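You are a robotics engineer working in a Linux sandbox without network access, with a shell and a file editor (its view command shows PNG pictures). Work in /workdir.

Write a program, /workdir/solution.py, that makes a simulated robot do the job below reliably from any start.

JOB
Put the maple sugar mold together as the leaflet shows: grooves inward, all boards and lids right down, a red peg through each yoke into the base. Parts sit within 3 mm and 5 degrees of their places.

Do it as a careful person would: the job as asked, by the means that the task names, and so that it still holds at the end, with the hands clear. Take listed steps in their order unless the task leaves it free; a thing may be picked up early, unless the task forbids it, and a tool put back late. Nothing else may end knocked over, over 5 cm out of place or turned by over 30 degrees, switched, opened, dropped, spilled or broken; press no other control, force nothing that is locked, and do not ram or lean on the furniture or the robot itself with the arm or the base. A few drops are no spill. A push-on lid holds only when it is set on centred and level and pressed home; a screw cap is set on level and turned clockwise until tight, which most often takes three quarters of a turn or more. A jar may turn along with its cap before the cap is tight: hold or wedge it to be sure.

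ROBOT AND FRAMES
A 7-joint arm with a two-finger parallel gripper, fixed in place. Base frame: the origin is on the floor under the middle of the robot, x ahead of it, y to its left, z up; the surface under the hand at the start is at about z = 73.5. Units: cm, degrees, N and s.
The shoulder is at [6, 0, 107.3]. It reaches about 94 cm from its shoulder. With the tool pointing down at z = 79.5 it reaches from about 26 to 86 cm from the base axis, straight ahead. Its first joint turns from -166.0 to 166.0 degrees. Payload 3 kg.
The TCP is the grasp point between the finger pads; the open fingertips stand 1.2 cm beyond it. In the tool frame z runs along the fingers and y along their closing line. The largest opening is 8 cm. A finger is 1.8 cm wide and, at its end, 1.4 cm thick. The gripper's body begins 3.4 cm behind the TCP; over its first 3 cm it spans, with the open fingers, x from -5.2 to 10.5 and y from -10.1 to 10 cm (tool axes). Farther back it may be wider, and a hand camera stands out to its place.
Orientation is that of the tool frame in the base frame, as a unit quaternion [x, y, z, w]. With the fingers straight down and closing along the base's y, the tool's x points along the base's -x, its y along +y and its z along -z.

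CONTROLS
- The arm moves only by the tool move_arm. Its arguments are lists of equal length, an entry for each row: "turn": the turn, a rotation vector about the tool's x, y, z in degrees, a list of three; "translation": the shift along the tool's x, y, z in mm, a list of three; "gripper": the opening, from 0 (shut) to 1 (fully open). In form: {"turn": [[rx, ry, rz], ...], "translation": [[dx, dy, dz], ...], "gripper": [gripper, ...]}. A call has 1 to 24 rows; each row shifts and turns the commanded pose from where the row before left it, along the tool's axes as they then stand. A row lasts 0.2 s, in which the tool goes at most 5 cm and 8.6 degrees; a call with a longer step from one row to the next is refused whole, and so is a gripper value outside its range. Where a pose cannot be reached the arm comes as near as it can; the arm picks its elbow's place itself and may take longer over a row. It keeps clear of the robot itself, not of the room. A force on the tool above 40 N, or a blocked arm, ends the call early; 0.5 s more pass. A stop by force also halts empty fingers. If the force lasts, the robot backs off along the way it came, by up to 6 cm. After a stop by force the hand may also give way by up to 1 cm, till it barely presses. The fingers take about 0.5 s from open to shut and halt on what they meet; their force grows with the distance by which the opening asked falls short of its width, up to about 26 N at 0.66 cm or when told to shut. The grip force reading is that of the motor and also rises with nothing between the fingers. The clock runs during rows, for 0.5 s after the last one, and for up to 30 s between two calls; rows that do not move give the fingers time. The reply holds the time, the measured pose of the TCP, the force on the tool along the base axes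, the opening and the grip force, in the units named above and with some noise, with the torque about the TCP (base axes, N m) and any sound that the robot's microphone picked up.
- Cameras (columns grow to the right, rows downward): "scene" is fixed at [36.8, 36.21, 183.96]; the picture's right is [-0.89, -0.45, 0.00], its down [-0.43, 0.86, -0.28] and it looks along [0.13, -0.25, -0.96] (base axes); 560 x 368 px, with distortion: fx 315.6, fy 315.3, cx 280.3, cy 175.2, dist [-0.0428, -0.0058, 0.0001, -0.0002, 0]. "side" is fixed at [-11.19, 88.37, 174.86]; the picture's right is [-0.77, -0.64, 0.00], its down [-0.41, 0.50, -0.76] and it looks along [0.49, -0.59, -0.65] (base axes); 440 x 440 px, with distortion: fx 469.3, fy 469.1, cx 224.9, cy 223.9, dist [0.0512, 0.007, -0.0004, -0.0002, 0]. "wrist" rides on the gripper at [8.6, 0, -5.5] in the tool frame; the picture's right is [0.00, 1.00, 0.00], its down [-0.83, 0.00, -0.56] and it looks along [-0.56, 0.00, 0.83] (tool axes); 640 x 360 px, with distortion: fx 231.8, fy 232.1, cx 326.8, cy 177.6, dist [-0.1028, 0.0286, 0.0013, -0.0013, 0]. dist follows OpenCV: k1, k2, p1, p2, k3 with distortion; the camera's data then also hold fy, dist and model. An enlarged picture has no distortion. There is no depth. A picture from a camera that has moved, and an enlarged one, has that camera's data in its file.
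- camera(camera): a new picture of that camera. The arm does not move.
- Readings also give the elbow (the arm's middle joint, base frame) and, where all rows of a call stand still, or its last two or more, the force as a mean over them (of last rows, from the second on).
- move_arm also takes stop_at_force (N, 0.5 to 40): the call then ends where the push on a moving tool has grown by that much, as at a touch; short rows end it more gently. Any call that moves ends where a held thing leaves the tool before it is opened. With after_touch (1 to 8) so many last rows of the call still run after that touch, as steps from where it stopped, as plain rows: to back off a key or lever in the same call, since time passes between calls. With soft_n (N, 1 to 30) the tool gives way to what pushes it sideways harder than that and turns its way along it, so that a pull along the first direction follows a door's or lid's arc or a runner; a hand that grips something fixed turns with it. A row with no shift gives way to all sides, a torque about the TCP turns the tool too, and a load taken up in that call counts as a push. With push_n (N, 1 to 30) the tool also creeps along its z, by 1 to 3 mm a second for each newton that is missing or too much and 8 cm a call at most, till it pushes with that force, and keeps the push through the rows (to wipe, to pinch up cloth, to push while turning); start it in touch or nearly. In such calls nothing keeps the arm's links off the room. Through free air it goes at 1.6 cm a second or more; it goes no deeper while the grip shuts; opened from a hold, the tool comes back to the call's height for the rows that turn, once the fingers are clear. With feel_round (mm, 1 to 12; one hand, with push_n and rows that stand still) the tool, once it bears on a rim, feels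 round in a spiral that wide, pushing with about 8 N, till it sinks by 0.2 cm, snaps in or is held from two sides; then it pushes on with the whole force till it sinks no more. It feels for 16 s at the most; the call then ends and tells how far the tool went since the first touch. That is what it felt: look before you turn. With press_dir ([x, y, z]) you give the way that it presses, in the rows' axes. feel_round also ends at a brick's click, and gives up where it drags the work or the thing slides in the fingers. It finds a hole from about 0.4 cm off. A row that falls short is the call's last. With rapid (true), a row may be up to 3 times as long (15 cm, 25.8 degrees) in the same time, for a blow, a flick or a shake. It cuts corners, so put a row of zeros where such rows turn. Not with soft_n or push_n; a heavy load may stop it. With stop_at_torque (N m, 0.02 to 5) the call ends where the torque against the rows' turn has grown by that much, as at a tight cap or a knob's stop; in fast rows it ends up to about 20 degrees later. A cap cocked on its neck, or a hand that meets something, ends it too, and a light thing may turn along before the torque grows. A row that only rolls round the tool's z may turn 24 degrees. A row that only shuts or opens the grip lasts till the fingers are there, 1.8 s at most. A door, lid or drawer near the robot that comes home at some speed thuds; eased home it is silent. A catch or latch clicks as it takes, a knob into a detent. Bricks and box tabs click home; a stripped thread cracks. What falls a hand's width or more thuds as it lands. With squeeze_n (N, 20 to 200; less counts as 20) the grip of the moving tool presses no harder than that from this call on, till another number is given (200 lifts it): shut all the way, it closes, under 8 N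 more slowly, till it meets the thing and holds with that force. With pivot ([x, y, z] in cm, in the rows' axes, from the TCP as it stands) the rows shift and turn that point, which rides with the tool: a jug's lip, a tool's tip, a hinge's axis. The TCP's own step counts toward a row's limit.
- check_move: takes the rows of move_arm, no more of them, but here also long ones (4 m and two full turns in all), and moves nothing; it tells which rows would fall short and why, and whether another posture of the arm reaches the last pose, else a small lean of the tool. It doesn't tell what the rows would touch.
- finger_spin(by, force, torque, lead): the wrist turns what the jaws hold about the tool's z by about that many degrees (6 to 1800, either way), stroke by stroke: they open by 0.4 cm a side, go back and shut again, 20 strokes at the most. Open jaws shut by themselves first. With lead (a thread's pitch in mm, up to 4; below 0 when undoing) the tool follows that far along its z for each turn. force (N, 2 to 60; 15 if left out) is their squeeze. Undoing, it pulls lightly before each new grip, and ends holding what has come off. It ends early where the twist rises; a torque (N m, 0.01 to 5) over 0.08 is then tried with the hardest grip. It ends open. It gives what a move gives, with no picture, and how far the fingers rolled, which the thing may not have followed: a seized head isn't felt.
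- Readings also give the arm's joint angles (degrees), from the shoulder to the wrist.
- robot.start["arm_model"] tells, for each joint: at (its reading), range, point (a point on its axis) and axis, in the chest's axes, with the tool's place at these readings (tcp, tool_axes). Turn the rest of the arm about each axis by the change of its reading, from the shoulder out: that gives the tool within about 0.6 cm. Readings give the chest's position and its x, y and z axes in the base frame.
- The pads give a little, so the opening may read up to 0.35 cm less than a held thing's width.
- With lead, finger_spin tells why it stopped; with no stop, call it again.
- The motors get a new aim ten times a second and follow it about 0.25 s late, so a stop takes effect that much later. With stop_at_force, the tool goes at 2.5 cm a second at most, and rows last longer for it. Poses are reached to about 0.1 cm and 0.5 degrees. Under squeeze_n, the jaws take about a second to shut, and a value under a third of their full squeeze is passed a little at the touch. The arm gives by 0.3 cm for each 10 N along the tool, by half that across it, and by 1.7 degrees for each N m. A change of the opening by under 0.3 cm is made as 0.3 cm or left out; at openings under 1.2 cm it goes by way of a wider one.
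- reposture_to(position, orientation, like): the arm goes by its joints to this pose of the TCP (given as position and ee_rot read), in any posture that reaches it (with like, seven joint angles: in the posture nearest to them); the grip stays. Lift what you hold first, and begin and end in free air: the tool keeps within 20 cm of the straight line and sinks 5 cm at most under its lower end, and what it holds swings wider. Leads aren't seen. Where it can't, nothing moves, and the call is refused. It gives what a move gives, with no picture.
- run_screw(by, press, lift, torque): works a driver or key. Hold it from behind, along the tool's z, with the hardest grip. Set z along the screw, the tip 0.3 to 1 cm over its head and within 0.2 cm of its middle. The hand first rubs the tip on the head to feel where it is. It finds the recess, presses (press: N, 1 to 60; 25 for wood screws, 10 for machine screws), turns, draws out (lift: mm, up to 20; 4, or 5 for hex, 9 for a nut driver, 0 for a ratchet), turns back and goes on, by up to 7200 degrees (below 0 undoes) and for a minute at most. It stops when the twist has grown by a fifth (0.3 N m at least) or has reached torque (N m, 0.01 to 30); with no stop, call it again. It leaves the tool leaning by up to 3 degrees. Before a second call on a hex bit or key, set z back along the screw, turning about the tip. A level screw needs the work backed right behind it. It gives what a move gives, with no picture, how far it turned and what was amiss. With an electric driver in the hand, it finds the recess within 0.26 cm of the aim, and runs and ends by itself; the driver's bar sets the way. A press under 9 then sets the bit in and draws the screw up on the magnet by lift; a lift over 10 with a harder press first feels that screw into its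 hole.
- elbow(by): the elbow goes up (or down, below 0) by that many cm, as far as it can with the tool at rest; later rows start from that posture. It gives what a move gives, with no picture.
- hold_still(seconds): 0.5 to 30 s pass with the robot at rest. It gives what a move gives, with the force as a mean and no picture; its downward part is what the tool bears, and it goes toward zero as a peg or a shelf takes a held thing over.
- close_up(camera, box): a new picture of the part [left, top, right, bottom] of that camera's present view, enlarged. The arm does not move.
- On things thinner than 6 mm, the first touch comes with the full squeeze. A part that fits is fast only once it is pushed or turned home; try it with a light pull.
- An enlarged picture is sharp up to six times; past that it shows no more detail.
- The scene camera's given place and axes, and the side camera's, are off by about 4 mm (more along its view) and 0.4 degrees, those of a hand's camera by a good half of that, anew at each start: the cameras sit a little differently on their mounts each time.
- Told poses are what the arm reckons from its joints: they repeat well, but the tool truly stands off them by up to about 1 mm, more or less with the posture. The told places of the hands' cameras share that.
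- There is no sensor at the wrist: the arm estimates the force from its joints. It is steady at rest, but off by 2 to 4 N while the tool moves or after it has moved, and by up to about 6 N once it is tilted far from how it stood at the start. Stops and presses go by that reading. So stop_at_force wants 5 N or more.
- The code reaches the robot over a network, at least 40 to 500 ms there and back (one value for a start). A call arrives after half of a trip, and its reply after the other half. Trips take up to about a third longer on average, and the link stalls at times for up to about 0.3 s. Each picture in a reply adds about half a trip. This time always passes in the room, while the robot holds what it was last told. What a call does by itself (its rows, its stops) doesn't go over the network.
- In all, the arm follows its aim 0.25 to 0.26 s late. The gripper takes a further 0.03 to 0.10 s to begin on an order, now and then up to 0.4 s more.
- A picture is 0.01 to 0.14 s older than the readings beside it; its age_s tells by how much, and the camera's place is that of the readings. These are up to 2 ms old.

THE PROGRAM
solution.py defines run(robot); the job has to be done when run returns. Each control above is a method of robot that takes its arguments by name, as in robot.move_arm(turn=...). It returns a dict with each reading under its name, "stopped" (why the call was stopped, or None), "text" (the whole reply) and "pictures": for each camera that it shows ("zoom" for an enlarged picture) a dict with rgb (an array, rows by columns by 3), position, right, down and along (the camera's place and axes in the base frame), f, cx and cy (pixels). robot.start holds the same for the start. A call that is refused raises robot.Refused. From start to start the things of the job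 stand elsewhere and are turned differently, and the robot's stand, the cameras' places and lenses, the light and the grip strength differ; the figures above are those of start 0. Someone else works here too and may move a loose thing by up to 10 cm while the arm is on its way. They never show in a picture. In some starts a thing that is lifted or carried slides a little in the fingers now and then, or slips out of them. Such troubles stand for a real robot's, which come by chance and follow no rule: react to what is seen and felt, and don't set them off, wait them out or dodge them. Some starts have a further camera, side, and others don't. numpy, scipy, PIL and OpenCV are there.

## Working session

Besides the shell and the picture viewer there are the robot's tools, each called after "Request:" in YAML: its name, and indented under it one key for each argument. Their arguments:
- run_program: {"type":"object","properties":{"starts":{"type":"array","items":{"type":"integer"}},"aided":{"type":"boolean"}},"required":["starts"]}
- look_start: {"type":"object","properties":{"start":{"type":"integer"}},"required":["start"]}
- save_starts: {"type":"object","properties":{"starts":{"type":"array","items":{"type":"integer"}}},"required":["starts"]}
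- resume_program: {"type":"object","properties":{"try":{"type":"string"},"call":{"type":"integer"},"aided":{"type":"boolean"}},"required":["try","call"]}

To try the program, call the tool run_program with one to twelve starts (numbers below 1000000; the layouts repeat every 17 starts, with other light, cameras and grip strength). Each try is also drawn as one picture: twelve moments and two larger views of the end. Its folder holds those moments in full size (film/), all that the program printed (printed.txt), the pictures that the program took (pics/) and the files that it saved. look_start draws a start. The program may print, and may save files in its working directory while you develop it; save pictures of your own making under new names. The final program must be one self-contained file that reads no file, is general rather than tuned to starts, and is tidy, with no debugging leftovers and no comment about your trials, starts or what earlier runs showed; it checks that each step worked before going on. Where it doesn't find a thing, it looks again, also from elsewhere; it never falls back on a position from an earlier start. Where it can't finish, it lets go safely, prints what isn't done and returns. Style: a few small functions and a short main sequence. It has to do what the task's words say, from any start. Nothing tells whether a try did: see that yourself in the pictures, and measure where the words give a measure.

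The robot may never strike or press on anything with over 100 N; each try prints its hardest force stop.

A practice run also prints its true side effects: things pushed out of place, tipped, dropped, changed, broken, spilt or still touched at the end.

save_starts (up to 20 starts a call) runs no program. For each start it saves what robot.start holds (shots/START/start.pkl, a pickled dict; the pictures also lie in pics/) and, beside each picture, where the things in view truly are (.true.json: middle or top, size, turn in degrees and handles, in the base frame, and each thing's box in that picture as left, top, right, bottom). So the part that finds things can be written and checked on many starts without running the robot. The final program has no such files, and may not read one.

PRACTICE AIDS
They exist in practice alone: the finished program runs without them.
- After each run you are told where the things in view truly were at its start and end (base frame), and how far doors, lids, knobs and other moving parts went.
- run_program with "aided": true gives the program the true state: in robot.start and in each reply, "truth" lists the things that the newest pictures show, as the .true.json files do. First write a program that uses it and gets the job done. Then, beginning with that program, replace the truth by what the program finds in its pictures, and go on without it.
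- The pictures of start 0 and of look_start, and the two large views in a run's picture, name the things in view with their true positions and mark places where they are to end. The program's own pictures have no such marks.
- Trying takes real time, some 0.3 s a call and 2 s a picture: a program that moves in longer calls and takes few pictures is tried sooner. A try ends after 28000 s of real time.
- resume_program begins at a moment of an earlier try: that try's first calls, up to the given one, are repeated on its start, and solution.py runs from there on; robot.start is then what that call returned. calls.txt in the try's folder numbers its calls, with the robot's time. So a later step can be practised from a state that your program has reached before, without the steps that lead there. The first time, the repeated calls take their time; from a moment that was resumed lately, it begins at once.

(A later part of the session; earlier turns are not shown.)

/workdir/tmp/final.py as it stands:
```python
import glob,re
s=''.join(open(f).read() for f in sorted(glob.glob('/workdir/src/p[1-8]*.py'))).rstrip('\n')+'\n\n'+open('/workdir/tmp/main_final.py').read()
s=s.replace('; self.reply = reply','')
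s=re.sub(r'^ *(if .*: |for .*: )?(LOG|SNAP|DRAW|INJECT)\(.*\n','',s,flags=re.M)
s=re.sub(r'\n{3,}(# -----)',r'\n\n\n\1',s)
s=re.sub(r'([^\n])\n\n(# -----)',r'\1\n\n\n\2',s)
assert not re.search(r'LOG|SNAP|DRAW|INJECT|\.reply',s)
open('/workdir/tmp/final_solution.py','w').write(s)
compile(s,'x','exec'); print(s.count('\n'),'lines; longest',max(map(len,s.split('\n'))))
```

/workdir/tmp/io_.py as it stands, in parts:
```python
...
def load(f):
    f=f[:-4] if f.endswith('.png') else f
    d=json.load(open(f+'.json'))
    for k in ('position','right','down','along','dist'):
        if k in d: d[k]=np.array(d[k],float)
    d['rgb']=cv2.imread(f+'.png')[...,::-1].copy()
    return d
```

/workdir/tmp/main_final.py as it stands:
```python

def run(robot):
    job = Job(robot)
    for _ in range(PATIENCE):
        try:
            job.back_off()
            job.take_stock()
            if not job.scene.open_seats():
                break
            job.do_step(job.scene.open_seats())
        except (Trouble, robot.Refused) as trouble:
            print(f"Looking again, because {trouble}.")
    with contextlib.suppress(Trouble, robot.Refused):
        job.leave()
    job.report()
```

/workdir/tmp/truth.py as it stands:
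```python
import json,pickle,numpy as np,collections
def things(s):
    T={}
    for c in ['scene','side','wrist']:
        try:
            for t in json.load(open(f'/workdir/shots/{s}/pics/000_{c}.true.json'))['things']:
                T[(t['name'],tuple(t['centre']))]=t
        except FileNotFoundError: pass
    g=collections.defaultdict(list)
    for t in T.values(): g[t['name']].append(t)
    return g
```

View /workdir/runs/036_start216/film.png

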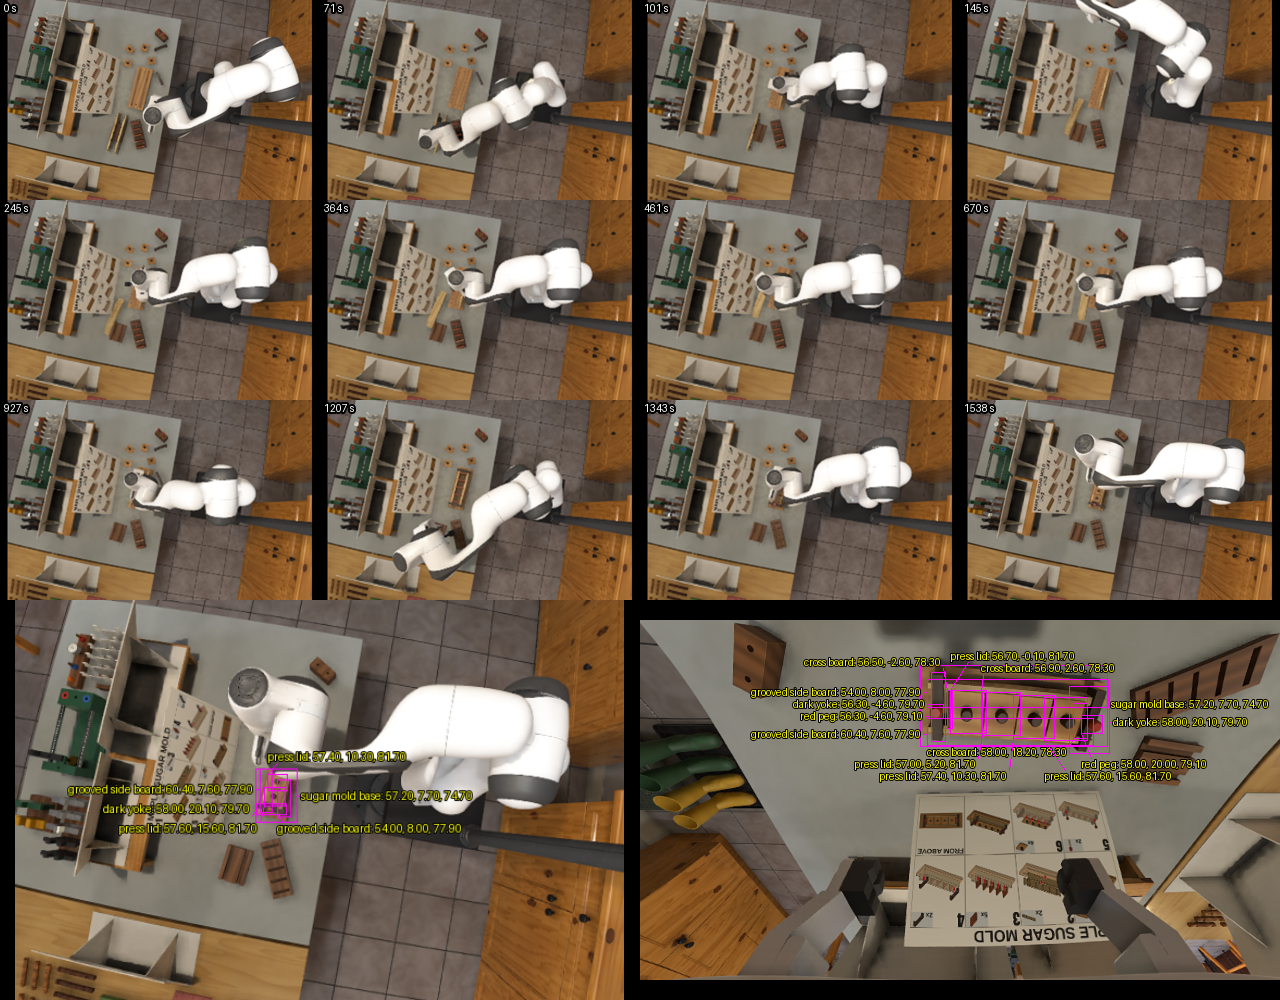

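```bash
cd /workdir/runs; for d in $(ls -d 03[0-6]_start*); do n=${d##*start}; if [ $((n%17)) = 12 ]; then echo $d; grep "=== pick yoke\|=== insert [78] " $d/log.txt | cut -c1-160; fi; done; echo; echo all yoke/lid picks with roll or lean; grep -H "=== pick yoke" 03[0-5]_start*/log.txt | awk '{split($0,a,"] "); print}' | grep -v "] 0.00 1.60 4.00" | cut -c1-170; cat ../tmp/planall.py
```

```text
030_start131
=== pick yoke [ 47.88 -25.65 73.52 0.04 0.03 -148.37] grip [ -2. 0. 3.4 0. -0. 180. ] 0.00 1.60 4.00 [61.08 0.04 -0.01] 463.70
=== insert 8 480.60
=== pick yoke [ 44.74 -2.1 73.67 -0.14 0.03 -55.64] grip [ -3.5 0. 3.62 34.35 -0. 176.69] 10.00 1.60 4.00 [125.59 23.56 4.43] 505.80
=== insert 7 523.40
=== insert 7 535.20
=== insert 7 554.30
=== insert 7 557.60
=== insert 7 575.20
=== insert 7 589.70
033_start216
=== pick yoke [ 47.81 -25.71 73.5 -0. -0. -149.23] grip [ -2. 0. 3.4 0. -0. 180. ] 0.00 1.60 4.00 [60.33 0. -0. ] 411.00
=== insert 7 427.10
=== pick yoke [ 44.64 -2.15 73.5 0. -0. -55.12] grip [ -3.5 0. 3.62 34.35 -0. 176.69] 10.00 1.60 4.00 [126.26 23.62 4.61] 449.60
=== insert 8 465.00
034_start216
035_start216
=== pick yoke [ 47.83 -25.64 73.5 0. -0. -148.24] grip [ -2. 0. 3.4 0. -0. 180. ] 0.00 1.60 4.00 [61.22 0. -0. ] 492.20
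=== insert 7 507.60
=== pick yoke [ 44.7 -2.16 73.5 -0. 0. -55.88] grip [ -3.5 0. 3.62 34.35 -0. 176.69] 10.00 1.60 4.00 [125.45 23.68 4.28] 529.20
=== insert 8 544.70
036_start216
=== pick yoke [ 47.84 -25.67 73.5 -0. 0. 31.64] grip [ 2. 0. 3.4 0. -0. 0. ] 0.00 1.60 4.00 [61.13 0. -0. ] 1053.20
=== insert 8 1069.80
=== pick yoke [ 44.92 -2.67 73.5 -0. 0. -56.62] grip [ -2. 0. 3.55 23.49 -0. 178.46] 10.00 1.60 4.00 [126.75 17.95 0.78] 1154.70
=== insert 7 1166.20

all yoke/lid picks with roll or lean
030_start127/log.txt:=== pick yoke [ 43.22 26.44 73.79 -0.09 0.16 -158.09] grip [ 0. 0. 3.4 0. -0. 180. ] -5.00 1.60 4.00 [-13.11 5. -1.12] 495.60
030_start129/log.txt:=== pick yoke [50.18 -4.81 73.53 -0.02 -0.05 7.58] grip [ 0. 0. 3.4 0. -0. 0. ] 5.00 1.60 4.00 [14.16 4.83 1.17] 452.00
030_start131/log.txt:=== pick yoke [ 44.74 -2.1 73.67 -0.14 0.03 -55.64] grip [ -3.5 0. 3.62 34.35 -0. 176.69] 10.00 1.60 4.00 [125.59 23.56 4.43] 505.80
030_start132/log.txt:=== pick yoke [ 51.87 -10.36 73.54 0.11 0.05 4.29] grip [ 0. 0. 3.4 0. -0. 0. ] 5.00 1.60 4.00 [17.37 4.87 1.57] 480.20
031_start200/log.txt:=== pick yoke [ 51.91 -10.49 73.5 0. 0. 4.59] grip [ 0. 0. 3.4 0. -0. 0. ] 5.00 1.60 4.00 [17.8 4.76 1.53] 562.40
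031_start202/log.txt:=== pick yoke [ 45.12 -6.19 73.5 0. 0. -101.79] grip [ 0. 0. 3.4 0. -0. 180. ] -5.00 1.60 4.00 [87.22 0.24 4.99] 467.30
032_start207/log.txt:=== pick yoke [ 29.14 -27.6 73.5 0. -0. -141.38] grip [ 0. 0. 3.48 -12.56 0. 179.56] -5.00 1.60 4.00 [89. -7.89 5.15] 454.70
033_start212/log.txt:=== pick yoke [43.28 26.65 73.5 -0. 0. 22.08] grip [ 0. 0. 3.4 0. -0. 0. ] 5.00 1.60 4.00 [-13.12 4.87 -1.13] 442.20
033_start214/log.txt:=== pick yoke [50.14 -4.8 73.5 -0. -0. 8.22] grip [ 0. 0. 3.4 0. -0. 0. ] 5.00 1.60 4.00 [14.8 4.83 1.28] 514.80
033_start216/log.txt:=== pick yoke [ 44.64 -2.15 73.5 0. -0. -55.12] grip [ -3.5 0. 3.62 34.35 -0. 176.69] 10.00 1.60 4.00 [126.26 23.62 4.61] 449.60
033_start217/log.txt:=== pick yoke [ 51.77 -10.38 73.5 0. 0. -175.62] grip [ 0. 0. 3.4 0. -0. 180. ] -5.00 1.60 4.00 [17.5 4.77 1.5 ] 628.00
034_start202/log.txt:=== pick yoke [45.11 -6.21 73.5 -0. -0. 78.29] grip [ 0. 0. 3.4 0. -0. 0. ] 5.00 1.60 4.00 [87.33 0.23 4.99] 834.90
034_start212/log.txt:=== pick yoke [ 43.28 26.66 73.5 0. 0. -157.96] grip [ 0. 0. 3.4 0. -0. 180. ] -5.00 1.60 4.00 [-13.17 4.87 -1.14] 2766.60
035_start216/log.txt:=== pick yoke [ 44.7 -2.16 73.5 -0. 0. -55.88] grip [ -3.5 0. 3.62 34.35 -0. 176.69] 10.00 1.60 4.00 [125.45 23.68 4.28] 529.20
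035_start219/log.txt:=== pick yoke [ 45.08 -6.27 73.5 -0. 0. -101.4 ] grip [ 0. 0. 3.4 0. -0. 180. ] -5.00 1.60 4.00 [87.73 0.2 5. ] 503.90
import sys,time,pickle; sys.path.insert(0,'/workdir')
from solution import *
from truth import things
NAMES = {'sugar mold base': (BASE, 0), 'grooved side board': (SIDE, 0), 'cross board': (CROSS, 90), 'dark yoke': (YOKE, 90), 'red peg': (PEG, 0), 'press lid': (LID, 90)}
def scene_of(s):
    sc=Scene(); L={}
    for t in sum(things(s).values(),[]):
        k,a=NAMES[t['name']]; L.setdefault(k,[]).append(shift(*t['centre'][:2], t['foot_top_z'][0]) @ turn(z=t['yaw'] + a))
    sc.base.pose=L[BASE][0]; sc.things=[sc.base]+[Thing(k,p) for k in (YOKE,LID) for p in L[k]]
    for k, r, z in ((SIDE, SIDE_RACK, 0), (CROSS, CROSS_RACK, 0), (PEG, PEG_BLOCK, 90)):
        sc.things.append(Thing(r, shift(*np.mean([p[:2, 3] for p in L[k]], 0), TABLE) @ turn(z=heading(L[k][0][:, 0]) + z), range(k.count)))
    return sc
if __name__=='__main__':
  for s in range(17):
    sc=scene_of(s); o=[]; t0=time.time()
    while seats:=sc.open_seats():
        kind=BASE.seats[seats[0]][0]; p=best_pick(sc,sc.spare(kind),seats)[1]
        if not p: o.append('NONE '+kind.name); p=(sc.spare(kind)[0],); seat=seats[0]
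        else:
            part,grip,roll,w,op=p; lean=np.degrees(np.arccos(-grip[2,2]))
            if lean>1 or abs(grip[0,3])>.1 or abs(six_of(roll)[3])>1: o.append((kind.name[:4],float(grip[0,3]),round(lean),round(six_of(roll)[3])))
            seat=min(ways_in(sc,part,grip,seats))[1]
        sc.remove(p[0]); sc.base.parts[seat]=Thing(kind,sc.base.pose@BASE.seats[seat][1])
    print(s,o,round(time.time()-t0,1))
```

```bash
cd /workdir/tmp; python3 final.py && python3 lint.py && cp final_solution.py ../solution.py; cp -r ../src src_036; sed -n 1,330p ../solution.py
```

```text
1696 lines; longest 119
unused def run
over120 0
"""Assemble the maple sugar mold: side boards, cross boards, yokes, pegs, lids.

Parts are located by fitting edge models of them to pictures of the wrist camera.
Lengths are in cm, angles in degrees, and a pose is a 4 x 4 matrix.
"""
import contextlib
import functools
import itertools

import cv2
import numpy as np
from numpy.linalg import inv, norm
from scipy import ndimage
from scipy.linalg import eigvalsh
from scipy.optimize import least_squares
from scipy.spatial import ConvexHull
from scipy.spatial.transform import Rotation
from scipy.special import expit

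UP = np.array([0.0, 0.0, 1.0])


# ---------------------------------------------------------------- poses

def frame(rotation, place):
    pose = np.eye(4)
    pose[:3, :3], pose[:3, 3] = rotation, place
    return pose


def shift(x=0.0, y=0.0, z=0.0):
    return frame(np.eye(3), (x, y, z))


def raised(pose, height):
    return shift(z=height) @ pose


def turn(x=0.0, y=0.0, z=0.0):
    return frame(Rotation.from_rotvec((x, y, z), degrees=True).as_matrix(), 0)


def turns(vectors):
    """The poses that turn by each of these rotation vectors."""
    poses = np.tile(np.eye(4), (*vectors.shape[:-1], 1, 1))
    rotations = Rotation.from_rotvec(vectors.reshape(-1, 3), degrees=True)
    poses[..., :3, :3] = rotations.as_matrix().reshape(*vectors.shape, 3)
    return poses


def step(six):
    """The pose that shifts by six[:3] and turns by the rotation vector six[3:]."""
    return shift(*six[:3]) @ turn(*six[3:])


def six_of(pose):
    return np.r_[pose[:3, 3], Rotation.from_matrix(pose[:3, :3]).as_rotvec(degrees=True)]


def apply(pose, points):
    return np.asarray(points) @ pose[:3, :3].T + pose[:3, 3]


def unit(vectors):
    return vectors / (norm(vectors, axis=-1, keepdims=True) + 1e-12)


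def dot(a, b):
    return np.sum(a * b, axis=-1)


def heading(vector):
    return np.degrees(np.arctan2(vector[1], vector[0]))


def wrap(angle, period=360):
    return (angle + period / 2) % period - period / 2


# ---------------------------------------------------------------- shapes

YELLOW, ORANGE, RUST, BROWN, DARK, RED, PAPER = range(7)


def box(x, y, z):
    """A box from three ranges; a single number stands for a centred width."""
    return np.array([(-r / 2, r / 2) if np.isscalar(r) else sorted(r) for r in (x, y, z)], float).T


def gaps(middles, width, length):
    """The ranges that are left of a centred length when slots of this width are cut at the middles."""
    ends = [-length / 2, *[m + side * width / 2 for m in middles for side in (-1, 1)], length / 2]
    return list(zip(ends[::2], ends[1::2]))


def box_edges(boxes, bevel, spacing):
    """Samples on the edges of a union of boxes: point, tangent, two face normals, radius."""
    cuts = [np.unique(boxes[:, :, axis].round(4)) for axis in range(3)]
    cells = np.stack(np.meshgrid(*[(c[1:] + c[:-1]) / 2 for c in cuts], indexing="ij"), -1)[..., None, :]
    solid = np.pad(((cells > boxes[:, 0]) & (cells < boxes[:, 1])).all(-1).any(-1), 1)
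    for a, b, c in ((0, 1, 2), (1, 2, 0), (2, 0, 1)):
        grid, (tangent, u, v) = solid.transpose(a, b, c), np.eye(3)[[a, b, c]]
        for i, j, k in np.ndindex(len(cuts[a]) - 1, len(cuts[b]), len(cuts[c])):
            four = grid[i + 1, j:j + 2, k:k + 2]
            if four.sum() % 2:
                convex = four.sum() == 1
                su, sv = (1 - 2 * np.argwhere(four == convex)[0]) * (1 if convex else -1)
                low, high = cuts[a][i:i + 2]
                count = int((high - low) / spacing + 0.6)
                for t in low + (high - low) * (np.arange(count) + 0.5) / max(count, 1):
                    yield t * tangent + cuts[b][j] * u + cuts[c][k] * v, tangent, su * u, sv * v, bevel * convex


class Shape:
    """A solid of boxes and upright rods (x, y, z0, z1, radius), with samples along its edges."""

    def __init__(self, boxes, rods, edges):
        self.boxes, self.rods, self.edges = np.reshape(boxes, (-1, 2, 3)), np.reshape(rods, (-1, 5)), edges
        self.points, self.tangents, self.face_a, self.face_b, self.radii, self.colours = map(np.array, zip(*edges))
        hulls = [*self.boxes, *[box((x - r, x + r), (y - r, y + r), (z0, z1)) for x, y, z0, z1, r in self.rods]]
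        self.corners = np.reshape([list(itertools.product(*hull.T)) for hull in hulls], (-1, 3))
        self.middle = (self.points.min(0) + self.points.max(0)) / 2

    def __add__(self, other):
        return Shape(np.r_[self.boxes, other.boxes], np.r_[self.rods, other.rods], self.edges + other.edges)

    def placed(self, pose):
        """This shape after a shift and quarter turns about the vertical."""
        rods = [(*apply(pose, (x, y, z0)), z1 + pose[2, 3], radius) for x, y, z0, z1, radius in self.rods]
        edges = [(apply(pose, e[0]), *(pose[:3, :3] @ v for v in e[1:4]), *e[4:]) for e in self.edges]
        return Shape(np.sort(apply(pose, self.boxes), axis=1), rods, edges)

    def outline(self, eye):
        """The edge samples as they show from eye, and beside each a point just outside the solid."""
        sight = unit(eye - self.points)
        graze, middle = unit(np.cross(self.tangents, sight)), self.face_a + self.face_b
        graze *= np.where(dot(graze, middle) < 0, -1, 1)[:, None]
        crease = dot(sight, self.face_a) * dot(sight, self.face_b) > 0
        outward = np.where(crease[:, None], unit(middle), graze)
        points = self.points + self.radii[:, None] * (outward - middle)
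        return points, points + (0.05 + 0.3 * self.radii * norm(middle, axis=1))[:, None] * outward

    def holds(self, points, margin):
        """Which points lie in the solid or within margin of it."""
        spread = points[:, None]
        inside = ((spread > self.boxes[:, 0] - margin) & (spread < self.boxes[:, 1] + margin)).all(2).any(1)
        for x, y, z0, z1, radius in self.rods:
            inside |= (norm(points[:, :2] - (x, y), axis=1) < radius + margin) \
                & (abs(points[:, 2] - (z0 + z1) / 2) < (z1 - z0) / 2 + 0.2 + margin)
        return inside

    def hides(self, points, eye):
        """Which points cannot be seen from eye through this solid."""
        ray = eye - points + 1e-9
        ends = (self.boxes[None] - points[:, None, None]) / ray[:, None, None]
        enter, leave = ends.min(2).max(2), ends.max(2).min(2)
        hidden = ((np.maximum(enter, 0) < leave) & (leave < 1)).any(1)
        for x, y, z0, z1, radius in self.rods:
            span = np.clip(np.sort(((z0, z1) - points[:, 2:]) / ray[:, 2:]), 0, 1)
            offset = points[:, :2] - (x, y)
            nearest = np.clip(-dot(offset, ray[:, :2]) / dot(ray[:, :2], ray[:, :2]), *span.T)
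            hidden |= (span[:, 0] < span[:, 1]) & (norm(offset + nearest[:, None] * ray[:, :2], axis=1) < radius)
        return hidden


def block(colour, *boxes, bevel=0.0, spacing=0.35):
    return Shape(boxes, [], [(*edge, colour) for edge in box_edges(np.array(boxes), bevel, spacing)])


def rod(colour, z0, z1, radius):
    edges = [(z * UP, side * UP, 0 * UP, 0 * UP, radius, colour)
             for z in np.arange(z0 + 0.1, z1, 0.2) for side in (1, -1)]
    return Shape([], [(0, 0, z0, z1, radius)], edges)


def ring(colour, z, radius, x=0.0, face=UP):
    """The rim of a hole or of a rod's flat end."""
    spokes = [turn(z=angle)[:3, 0] for angle in range(0, 360, 15)]
    return Shape([], [], [((x, 0, z) + radius * out, np.cross(UP, out), face, out, 0, colour) for out in spokes])


def collides(solids, others, margin):
    """Whether any of the solids comes within margin of one of the others; each is a shape and a pose."""
    for shape, pose in solids:
        mine = apply(pose, shape.corners)
        low, high = mine.min(0) - margin, mine.max(0) + margin
        for other, place in others:
            theirs = apply(place, other.corners)
            if (theirs.max(0) > low).all() and (theirs.min(0) < high).all() and (
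                    other.holds(apply(inv(place) @ pose, shape.points), margin).any()
                    or shape.holds(apply(inv(pose) @ place, other.points), margin).any()):
                return True
    return False


def lowest(solids):
    return min(apply(pose, shape.corners)[:, 2].min() for shape, pose in solids)


def apart(shape, a, b):
    """How far a corner of the shape goes at most between two poses."""
    return norm(apply(a, shape.corners) - apply(b, shape.corners), axis=1).max()


# ---------------------------------------------------------------- the parts

TABLE = 73.5
GROOVES, GROOVE_WIDTH = (-10.4, -5.2, 0.0, 5.2, 10.4), 0.94
RACK_SLOTS = (-8.4, -4.2, 0.0, 4.2, 8.4)
STILL, ACROSS, DOWN = np.eye(4), turn(z=90), turn(y=180)
HALF_TURN = [STILL, turn(z=180)]


class Kind:
    """A sort of thing.

    count: how many there are; seats: the kinds and poses of the parts that it holds;
    stance: how it stands; same: turns that leave it as it is;
    width, grip_z: where the fingers take it; entry: how deep it goes into its seat; foot: a corner of its foot.
    """

    def __init__(self, name, shape, count=1, seats=(), stance=STILL, same=HALF_TURN,
                 width=0.0, grip_z=0.0, entry=0.0, foot=(0, 0)):
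        self.name, self.shape, self.count, self.seats, self.stance, self.same = name, shape, count, seats, stance, same
        self.width, self.grip_z, self.entry, self.foot = width, grip_z, entry, foot

    @functools.cache
    def filled(self, seats):
        """Its shape with parts in these seats."""
        return sum((self.seats[s][0].shape.placed(self.seats[s][1]) for s in seats), self.shape)


SIDE = Kind("side board", block(
    YELLOW, box(28, (-0.65, 0.25), (0, 4.8)), box(23, (-0.65, 0.25), (0, 5.6)),
    *[box(x, (-0.65, 0.25), (0, 5.6)) for x in gaps((0,), 26.62, 28)],
    *[box(x, 1.3, (0, 5.6)) for x in gaps(GROOVES, GROOVE_WIDTH, 23)]),
    count=2, same=[STILL], width=1.3, grip_z=4.7, entry=0.8, foot=(14, 0))
CROSS = Kind("cross board", block(RUST, box(5.6, 0.8, (0, 4.8)), bevel=0.14, spacing=0.15),
             count=5, width=0.8, grip_z=3.7, entry=4.8, foot=(2.8, 0))
YOKE = Kind("yoke", block(DARK, box(10, 1.6, (1.8, 3.2)), *[box(x, 1.6, (0, 3.2)) for x in gaps((0,), 7.9, 10)],
                          spacing=0.2) + ring(DARK, 3.2, 0.47),
            count=2, width=1.6, grip_z=3.4, entry=2.6, foot=(3.9, 0))
PEG = Kind("peg", ring(YELLOW, 0, 0.265, face=-UP) + rod(YELLOW, 0.35, 6.6, 0.4)
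           + ring(RED, 6.5, 0.8, face=-UP) + rod(RED, 6.7, 8.3, 0.895) + ring(RED, 8.6, 0.665),
           count=2, same=[turn(z=a) for a in range(0, 360, 30)], width=1.8, grip_z=7.9, entry=6.5)
LID = Kind("lid", block(ORANGE, box(6.2, 5, (0.8, 1.5)), box(4.76, 4.16, (0, 0.8)), bevel=0.12, spacing=0.2)
           + ring(DARK, 1.55, 0.9, face=-UP) + rod(DARK, 1.7, 3.3, 0.895) + ring(DARK, 3.6, 0.665),
           count=4, width=1.8, grip_z=3.0, entry=0.8, foot=(2.4, 2.1))
PARTS = (SIDE, CROSS, YOKE, PEG, LID)

BASE = Kind("base", block(
    ORANGE, box(31.2, 11.6, (0, 1.6)), *[box(31.2, y, (0, 2.4)) for y in gaps((-3.15, 3.15), 1.45, 11.6)],
    *[box(x, 11.6, (0, 2.4)) for x in gaps((0,), 28.17, 31.2)], spacing=0.5)
    + ring(ORANGE, 2.4, 0.46, -12.4) + ring(ORANGE, 2.4, 0.46, 12.4),
    seats=[(SIDE, side @ shift(0, -3.15, 1.6)) for side in HALF_TURN]
    + [(CROSS, shift(x, 0, 2.4) @ ACROSS) for x in GROOVES]
    + [(YOKE, shift(x, 0, 4.6) @ ACROSS) for x in (-12.4, 12.4)]
    + [(PEG, shift(x, 0, 1.3)) for x in (-12.4, 12.4)]
    + [(LID, shift(x, 0, 6.4) @ ACROSS) for x in (-7.8, -2.6, 2.6, 7.8)])
RIM_HEIGHT = 2.4
# The base's top edges: a frame in the middle of each, with y pointing inward, and its half length.
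RIMS = [(turn(z=angle) @ shift(0, -across, RIM_HEIGHT), along)
        for angle, across, along in ((0, 5.8, 15.6), (90, 15.6, 5.8), (180, 5.8, 15.6), (270, 15.6, 5.8))]
SIDE_RACK = Kind("side board rack", block(
    BROWN, box(13, 9.6, (0, 0.6)), *[box(13, y, (0, 1.95)) for y in gaps((-2.7, 2.7), 1.45, 9.6)]),
    seats=[(SIDE, side @ shift(0, -2.7, 0.6)) for side in HALF_TURN])
CROSS_RACK = Kind("cross board rack", block(
    BROWN, box(7.4, 21, (0, 0.6)), *[box(7.4, y, (0, 1.8)) for y in gaps(RACK_SLOTS, 0.96, 21)],
    *[box(x, 21, (0, 1.8)) for x in gaps((0,), 5.8, 7.4)]),
    seats=[(CROSS, shift(0, y, 0.6)) for y in RACK_SLOTS])
PEG_BLOCK = Kind("peg block", block(BROWN, box(9.4, 4.3, (0, 4.7)), spacing=0.25),
                 seats=[(PEG, shift(x, 0, 0.6)) for x in (-2.45, 2.45)])
LEAFLET = Kind("leaflet", block(PAPER, box((-0.2, 0), 42, (0, 30)), spacing=0.7), stance=shift(z=0.55) @ turn(y=30))
FIXTURES = (SIDE_RACK, CROSS_RACK, PEG_BLOCK, LEAFLET)

BODY = block(DARK, box(6.4, 20.2, (-10.5, -3.5)), box((-5.2, 0), 5, (-10.5, -4)), box((6, 10.5), 6, (-10.5, -4.3)),
             box(10, 10, (-28, -9)), spacing=1)
FINGER = block(DARK, box(1.9, (0.06, 1.5), (-1.0, 1.15)), box(2.2, (0.6, 2.2), (-2.2, -0.7)),
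               box(2.4, (1, 2.9), (-3.6, -2)))


def hand_at(tool, opening):
    return [(BODY, tool)] + [(FINGER, tool @ side @ shift(y=opening / 2)) for side in HALF_TURN]


class Thing:
    """Something on the table, with the parts that sit in its seats."""

    def __init__(self, kind, pose, seats=()):
        self.kind, self.pose = kind, pose
        self.parts = {seat: Thing(kind.seats[seat][0], pose @ kind.seats[seat][1]) for seat in seats}

    @property
    def whole(self):
        return self.kind.filled(tuple(sorted(self.parts)))

    @property
    def middle(self):
        return apply(self.pose, self.kind.shape.middle)

    @property
    def corners(self):
        return apply(self.pose, self.kind.shape.corners)

    @property
    def upright(self):
        return self.pose[2, 2] > 0.99

    def members(self):
        return [self, *self.parts.values()]

    def move_to(self, pose):
        motion = pose @ inv(self.pose)
        for member in self.members():
            member.pose = motion @ member.pose


@contextlib.contextmanager
def moved(part, pose):
    """Suppose for a while that the part had this pose."""
    actual, part.pose = part.pose, pose
    yield
    part.pose = actual


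# ---------------------------------------------------------------- fitting shapes to pictures

MOUNT = shift(8.565, 0, -5.513) @ turn(y=-34.24) @ turn(z=90)
LIGHT_AND_HUES = np.array([[1, 1, 1], [6, -6, 0], [0, 5, -5]], np.float32) / 3
RANDOM = np.random.default_rng(0)
```

```bash
cd /workdir; sed -n 331,640p solution.py
```

```text
class View:
    """An enlarged, undistorted picture from the wrist, with the poses of the tool and of the camera."""

    def __init__(self, picture, mount):
        told = frame(np.c_[picture["right"], picture["down"], picture["along"]], picture["position"])
        self.tool = step(six_of(told)) @ inv(MOUNT)
        self.camera, self.hand = self.tool @ mount, []
        self.f, self.centre = picture["f"], np.array([picture["cx"], picture["cy"]])
        self.rgb = picture["rgb"].astype(np.float32)
        self.tones = np.log(cv2.GaussianBlur(self.rgb, (0, 0), 0.7) + 14) @ LIGHT_AND_HUES.T

    def pixels(self, points):
        seen = apply(inv(self.camera), points)
        return self.centre + self.f * seen[..., :2] / np.maximum(seen[..., 2:], 0.1)

    def covers(self, pixels, margin=3):
        return ((pixels > margin) & (pixels < np.array(self.rgb.shape[1::-1]) - 1 - margin)).all(-1)

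    def sample(self, pixels):
        return cv2.remap(self.tones, pixels.astype(np.float32), None, cv2.INTER_LINEAR,
                         borderMode=cv2.BORDER_REPLICATE)


def visible_edges(view, shape, pose, others):
    """The points and tangents, in the base frame, of those edge samples that the view can show."""
    eye = view.camera[:3, 3]
    points, probes = (apply(pose, p) for p in shape.outline(apply(inv(pose), eye)))
    keep = np.flatnonzero(view.covers(view.pixels(points)))
    for other, place in [(shape, pose), *view.hand, *others]:
        local = inv(place)
        keep = keep[~other.hides(apply(local, probes[keep]), apply(local, eye))]
    return points[keep], shape.tangents[keep] @ pose[:3, :3].T


def edge_profiles(view, points, tangents, pivot, reach):
    """Edge strength across each sample, and how a small step of the pivot frame moves the sample."""
    pixels = view.pixels(points)
    along = unit(view.pixels(points + 0.01 * tangents) - pixels)
    across = along[:, ::-1] * (1, -1)
    moves = [(view.pixels(apply(pivot @ step(d) @ inv(pivot), points)) - pixels) / 1e-3 for d in 1e-3 * np.eye(6)]
    line = pixels[:, None] + np.arange(-reach - 1, reach + 2)[:, None] * across[:, None]
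    tones = np.mean([view.sample(line + k * along[:, None]) for k in (-3, -1.5, 0, 1.5, 3)], 0)
    return norm(tones[:, 2:] - tones[:, :-2], axis=2), dot(np.array(moves), across).T


def best_step(strength, motion, sigma):
    """Annealed random search for the step that lays the most samples on edges."""
    reach = strength.shape[1] // 2
    merit = strength ** 2 / (strength ** 2 + 0.15 ** 2)
    best, spread = np.zeros((1, 6)), 1.0
    blur = max(1.0, np.median(norm(motion * sigma, axis=1)) / 4)
    for _ in range(5):
        wide = ndimage.gaussian_filter1d(ndimage.maximum_filter1d(merit, int(blur) | 1), max(blur / 2, 0.6))
        tries = np.r_[best, best[RANDOM.integers(len(best), size=900)] + RANDOM.normal(size=(900, 6)) * sigma * spread]
        column = np.clip(np.rint(tries @ motion.T).astype(int) + reach, 0, 2 * reach)
        score = wide[np.arange(len(wide)), column].mean(1) - 0.004 * ((tries / sigma) ** 2).sum(1)
        best, spread, blur = tries[np.argsort(-score)[:12]], spread * 0.5, max(1.0, blur * 0.55)
    return best[0]


def edge_peaks(strength):
    """For each column of the profiles: the place of its peak, if it is one, and the peak's merit."""
    left, mid, right = strength[:, :-2], strength[:, 1:-1], strength[:, 2:]
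    peak = (mid > left) & (mid >= right)
    columns = np.arange(mid.shape[1]) - mid.shape[1] // 2
    places = columns + (right - left) / (2 * np.maximum(2 * mid - left - right, 1e-6))
    return np.where(peak, places, 99), peak * mid ** 2 / (mid ** 2 + 0.12 ** 2)


class Fit:
    """The pose of a shape in some views, sought within about sigma (a step of the pivot frame) of a guess.

    support is the share of its edges that the pictures bear out, in the direction where that is least.
    """

    def __init__(self, views, shape, guess, sigma, others=(), pivot=None):
        self.views, self.guess, self.pivot = views, guess, guess if pivot is None else pivot
        self.pose, self.moved, self.information = guess, np.zeros(6), np.zeros((6, 6))
        self.support = self.share = 0.0
        sigma = np.array(sigma, float)
        for window in (None, 2.5, 1.5, 1.0):
            seen = [(view, *visible_edges(view, shape, self.pose, others)) for view in views]
            self.count = sum(len(points) for _, points, _ in seen)
            if self.count < 12:
                return
            strength, motion = self.profiles(seen, 6)
            if window:
                change = self.polish(strength, motion, sigma, window)
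            else:
                reach = int(np.clip(3 * np.percentile(norm(motion * sigma, axis=1), 90), 6, 90))
                change = best_step(*self.profiles(seen, reach, 1 + self.count // 500), sigma)
            self.moved = six_of(step(self.moved) @ step(change))
            self.pose = self.pivot @ step(self.moved) @ inv(self.pivot) @ guess

    def profiles(self, seen, reach, thin=1):
        each = [edge_profiles(view, points[::thin], tangents[::thin], self.pivot @ step(self.moved), reach)
                for view, points, tangents in seen if len(points)]
        return map(np.concatenate, zip(*each))

    def polish(self, strength, motion, sigma, window):
        """Robust least squares on the nearest edge peaks."""
        places, merit = edge_peaks(strength)
        change, rows = np.zeros(6), np.arange(len(places))
        for _ in range(6):
            miss = places - (motion @ change)[:, None]
            weights = merit * np.exp(-0.5 * (miss / window) ** 2)
            pick = weights.argmax(1)
            weighted = motion.T * weights[rows, pick] / 1.5 ** 2
            self.information = weighted @ motion
            change = change + np.linalg.solve(self.information + np.diag(sigma ** -2.0),
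                                              weighted @ miss[rows, pick] - (self.moved + change) / sigma ** 2)
        matched, ways = (merit * (abs(miss) < 1.5)).max(1) > 0.4, unit(motion[:, :3])
        self.share, spare = matched.mean(), 6 * np.eye(3)
        self.support = eigvalsh(ways[matched].T @ ways[matched] + self.share * spare, ways.T @ ways + spare)[0]
        return change

    def steadied(self, sigma):
        """The pose blended with a guess that is good to sigma, unless the picture contradicts it."""
        noise = inv(self.information + 1e-3 * np.eye(6)) + np.diag([0.01, 0.01, 0.01, 0.04, 0.04, 0.04]) ** 2
        prior = np.diag(np.square(sigma))
        weighted = np.linalg.solve(noise + prior, self.moved)
        if self.moved @ weighted > 20:
            return self.pose
        return self.pivot @ step(prior @ weighted) @ inv(self.pivot) @ self.guess


def calibrated_mount(fits):
    """The camera's seat on the hand that makes all these fits of one flat-lying thing agree."""
    arm_noise = 0.03 ** 2 * np.eye(6)
    weights = [np.linalg.cholesky(inv(inv(f.information) / 4 + arm_noise)).T for f in fits]
    seen = [inv(f.views[0].camera) @ f.pose for f in fits]
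    lying = shift(*fits[0].pose[:2, 3], TABLE) @ turn(z=heading(fits[0].pose[:, 0]))

    def misfit(x):
        errors = [w @ six_of(inv(lying @ step(x[6:])) @ f.views[0].tool @ MOUNT @ step(x[:6]) @ s)
                  for w, f, s in zip(weights, fits, seen)]
        return np.concatenate([*errors, x / ([0.25] * 6 + [5, 5, 0.07, 0.06, 0.06, 5])])

    return MOUNT @ step(least_squares(misfit, np.zeros(12)).x[:6])


# ---------------------------------------------------------------- searching pictures for a shape

# Against the table top: the ranges of hue (from red toward yellow), of saturation and of lightness.
COLOUR_RANGES = {
    YELLOW: ((53, 72), (0.14, 0.9), (-1.5, 2)), ORANGE: ((42, 56), (0.2, 0.9), (-1.8, 2)),
    RUST: ((18, 42), (0.42, 1.4), (-2.2, 2)), BROWN: ((22, 52), (0.14, 0.58), (-2.4, -0.2)),
    DARK: ((-20, 42), (0.05, 0.36), (-3, -0.25)), RED: ((-8, 17), (0.45, 2), (-2, 2)),
    PAPER: ((5, 60), (0.035, 0.2), (-0.5, 2))}
ON_TABLE = np.array([1, 1, 0.1, 0.05, 0.05, 5.0])
TUMBLED = np.array([1, 1, 1, 8, 8, 8.0])


def light_and_tint(view):
    red, green, blue = np.log(cv2.GaussianBlur(view.rgb, (0, 0), 1.0) + 6).transpose(2, 0, 1)
    return (red + green + blue) / 3, red - green + 1j * (green - blue)


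def table_grid(spacing):
    """A square grid of points on the table's level, all around the robot."""
    return np.mgrid[-110:110:spacing, -110:110:spacing, TABLE:TABLE + 0.5][..., 0].transpose(1, 2, 0)


def lookup(image, pixels):
    """The image's values at the nearest pixels; those beyond its border get the border's."""
    columns, rows = np.moveaxis(np.clip(pixels + 0.5, 0, np.array(image.shape[1::-1]) - 1).astype(np.int32), -1, 0)
    return image[rows, columns]


def charted(chart, points):
    """The values at these points of a chart that has one for each point of table_grid(1)."""
    return lookup(chart, points[..., 1::-1] + 110)


def table_tint(views):
    """The commonest tint in the middle of the views."""
    tints = np.ravel([light_and_tint(view)[1][60:220:4, 200:440:4] for view in views])
    tries = RANDOM.choice(tints, 300)
    commonest = tries[(abs(tries[:, None] - tints) < 0.02).sum(1).argmax()]
    return tints[abs(tints - commonest) < 0.04].mean()


def silhouette(view, shape, pose):
    mask = np.zeros(view.rgb.shape[:2], np.uint8)
    for corners in apply(pose, shape.corners).reshape(-1, 8, 3):
        if apply(inv(view.camera), corners)[:, 2].min() > 1:
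            cv2.fillConvexPoly(mask, cv2.convexHull(np.rint(view.pixels(corners)).astype(np.int32)), 1)
    return cv2.dilate(mask, np.ones((3, 3))) > 0


def within(values, low, high, softness):
    return expit((values - low) / softness) * expit((high - values) / softness)


def evidence(view, tint, known):
    """For each pixel, what speaks for each colour and for edges of each direction, leaving out known things."""
    light, tints = light_and_tint(view)
    hue, saturation = np.angle(tints - tint, deg=True), abs(tints - tint)
    light -= np.percentile(light[saturation <= np.percentile(saturation, 15)], 70)
    colours = np.zeros((*light.shape, len(COLOUR_RANGES)), np.float32)
    for colour, (hues, saturations, lights) in COLOUR_RANGES.items():
        plausible = within(saturation, *saturations, 0.015) * within(light, *lights, 0.06)
        likeness = 0.7 * within(hue, hues[0] - 7, hues[1] + 9, 2) + 0.3 * within(hue, *hues, 2)
        colours[..., colour] = plausible * likeness
    dy, dx = np.gradient(view.tones, axis=(0, 1))
    edges = np.dstack([dot(dx, dx), 2 * dot(dx, dy), dot(dy, dy)])
    maps = np.dstack([colours - 0.5, edges / (edges[..., :1] + edges[..., 2:] + 0.06 ** 2)])
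    for shape, pose in known:
        maps[silhouette(view, shape, pose), np.bincount(shape.colours).argmax()] = 0
        traced = np.zeros(light.shape, np.uint8)
        for pixel in view.pixels(visible_edges(view, shape, pose, [])[0]):
            cv2.circle(traced, np.rint(pixel).astype(int).tolist(), 2, 1, -1)
        maps[traced > 0, -3:] = 0
    for shape, pose in view.hand:
        maps[silhouette(view, shape, pose)] = 0
    maps = ndimage.gaussian_filter(maps, (1.5, 1.5, 0))
    maps[[0, -1]] = maps[:, [0, -1]] = 0
    return maps


class Search:
    """Finds a shape by its colours and edges in several views."""

    def __init__(self, views, tint, shape, known):
        self.views, self.shape, self.known = views, shape, known
        self.maps = [evidence(view, tint, known) for view in views]
        outward = shape.face_a + shape.face_b
        on_rod = ~outward.any(1)
        spokes = unit(RANDOM.normal(size=outward.shape) * (1, 1, 0)) * (shape.radii[:, None] + 0.7)
        outside = shape.points + np.where(on_rod[:, None], spokes, 0.6 * outward)
        free = RANDOM.permutation(np.flatnonzero(~shape.holds(outside, 0.3)))
        pick = free[np.argsort(np.arange(len(free)) % 7, kind="stable")][:96]
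        self.colours = shape.colours[pick]
        self.probes = np.float32([(shape.points - 0.22 * outward)[pick], outside[pick], shape.points[pick],
                                  (shape.points + 0.2 * shape.tangents)[pick]])

    def score(self, poses, count=96):
        """High where the shape's colours fill its outline and end there, at edges."""
        if len(poses) > 500:
            return np.concatenate([self.score(some, count) for some in np.array_split(poses, 2)])
        total, probes, colours = 0, self.probes[:, :count], self.colours[:count]
        for view, maps in zip(self.views, self.maps):
            local = np.float32(inv(view.camera) @ poses)
            seen = local[:, :3, :3] @ probes.reshape(-1, 3).T + local[:, :3, 3:]
            x, y = (view.f * seen[:, i] / np.maximum(seen[:, 2], 0.1) + view.centre[i] for i in (0, 1))
            cells = (np.clip(y + 0.5, 0, maps.shape[0] - 1).astype(np.int32) * maps.shape[1]
                     + np.clip(x + 0.5, 0, maps.shape[1] - 1).astype(np.int32)) * maps.shape[2]
            (inside, outside, edge, _), x, y = (np.split(a, 4, axis=1) for a in (cells, x, y))
            nx, ny, flat = y[3] - y[2], x[2] - x[3], maps.ravel()
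            edge = edge + len(COLOUR_RANGES)
            across = flat[edge] * nx * nx + flat[edge + 1] * nx * ny + flat[edge + 2] * ny * ny
            across /= nx * nx + ny * ny + 1e-6
            total = total + (flat[inside + colours] - 0.6 * flat[outside + colours] + across).mean(1)
        return total

    def places(self):
        """Places on the table where the shape's colours show."""
        places = table_grid(0.8).reshape(-1, 3) + UP * min(3, self.shape.middle[2])
        places = places[abs(norm(places[:, :2], axis=1) - 62) < 38]
        shown = sum(lookup(maps[..., np.unique(self.colours)].max(2), view.pixels(places))
                    for view, maps in zip(self.views, self.maps))
        return places[np.argsort(-shown)[:np.clip((shown > 0.15).sum(), 200, 4000)]]

    def candidates(self, stances, places, sigma):
        """The best poses after a random climb from these stances and places, the best first."""
        count = 30000
        poses = turns(RANDOM.uniform(0, 360, (count, 1)) * UP) @ RANDOM.choice(stances, count)
        poses[:, :2, 3] += (RANDOM.choice(places, count) - poses[:, :3, :3] @ self.shape.middle)[:, :2]
        poses[:, 2, 3] += TABLE
        poses = poses[np.argsort(-self.score(poses, 24))[:1500]]
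        corners = np.c_[self.shape.corners, np.ones(len(self.shape.corners))]
        for keep, size in ((200, 1.0), (120, 0.8), (80, 0.6), (60, 0.45), (50, 0.3), (40, 0.2), (40, 0.15)):
            poses = poses[np.argsort(-self.score(poses))[:keep]]
            noise = RANDOM.normal(size=(keep, 30, 6)) * sigma * size * (np.arange(30) > 0)[:, None]
            tries = turns(noise[..., 3:]) @ poses[:, None]
            tries[..., :3, 3] += (poses[:, None] - tries)[..., :3, :] @ np.r_[self.shape.middle, 1] + noise[..., :3]
            tries[..., 2, 3] += np.maximum(0, TABLE - 0.15 - (tries[..., 2, :] @ corners.T).min(-1))
            poses = tries[np.arange(keep), self.score(tries.reshape(-1, 4, 4)).reshape(keep, 30).argmax(1)]
        chosen = []
        for pose in poses[np.argsort(-self.score(poses))]:
            if all(apart(self.shape, pose, other) > 2 for other in chosen):
                chosen.append(pose)
        return chosen[:6]

    def judge(self, pose, sigma):
        """How well edges and colours bear this pose out, from 0 to 1, and the pose fitted to the edges."""
        fit = Fit(self.views, self.shape, pose, sigma * 0.35, self.known, shift(*apply(pose, self.shape.middle)))
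        inside = apply(fit.pose, self.probes[0])
        buried = np.zeros(len(inside), bool)
        for shape, place in self.known:
            buried |= shape.holds(apply(inv(place), inside), -0.1)
        if buried.mean() > (0.55 if self.shape is PEG.shape else 0.1):
            return 0, fit.pose
        shown = np.concatenate([lookup(maps, view.pixels(inside))[~buried, self.colours[~buried]]
                                for view, maps in zip(self.views, self.maps)])
        return fit.support * (0.5 + 0.5 * shown.sum() / (abs(shown).sum() + 3)), fit.pose

    def ranked(self, poses, sigma):
        return sorted((self.judge(pose, sigma) for pose in poses), key=lambda verdict: -verdict[0])


# ---------------------------------------------------------------- the arm

SHOULDER = np.array([6.0, 0.0, 107.3])
TRAVEL_LEVEL = TABLE + 11.5


class Trouble(Exception):
```

```bash
cd /workdir; python3 - <<'E'
import pickle,glob,json
import numpy as np
rows=[]
for f in sorted(glob.glob('shots/*/start.pkl')):
    s=pickle.load(open(f,'rb')); rows.append([*s['chest position'], s['position'][2]])
rows=np.array(rows); print(len(rows), rows.min(0), rows.max(0))
E
grep -h -o "sugar mold base middle \[[^]]*\]" -r runs/*/*.txt 2>/dev/null | awk '{print $NF}' | sort | uniq -c | head; tail -n 20 solution.py; cmp solution.py tmp/final_solution.py && echo same; grep -n "open(\|import os\|pickle\|truth" solution.py
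```

```text
23 [-3.0000e-02 -1.0000e-02  1.0728e+02  9.7920e+01] [2.0000e-02 1.0000e-02 1.0731e+02 1.0849e+02]
        empty = [kind.name for seat, (kind, _) in enumerate(BASE.seats) if seat not in self.scene.base.parts]
        faults = [f"a {name} is not in" for name in empty] \
            + [f"a {BASE.seats[seat][0].name} may not sit right" for seat in self.doubts]
        print(f"Not done: {', '.join(faults)}." if faults else "The mold is put together.")


def run(robot):
    job = Job(robot)
    for _ in range(PATIENCE):
        try:
            job.back_off()
            job.take_stock()
            if not job.scene.open_seats():
                break
            job.do_step(job.scene.open_seats())
        except (Trouble, robot.Refused) as trouble:
            print(f"Looking again, because {trouble}.")
    with contextlib.suppress(Trouble, robot.Refused):
        job.leave()
    job.report()
same
```

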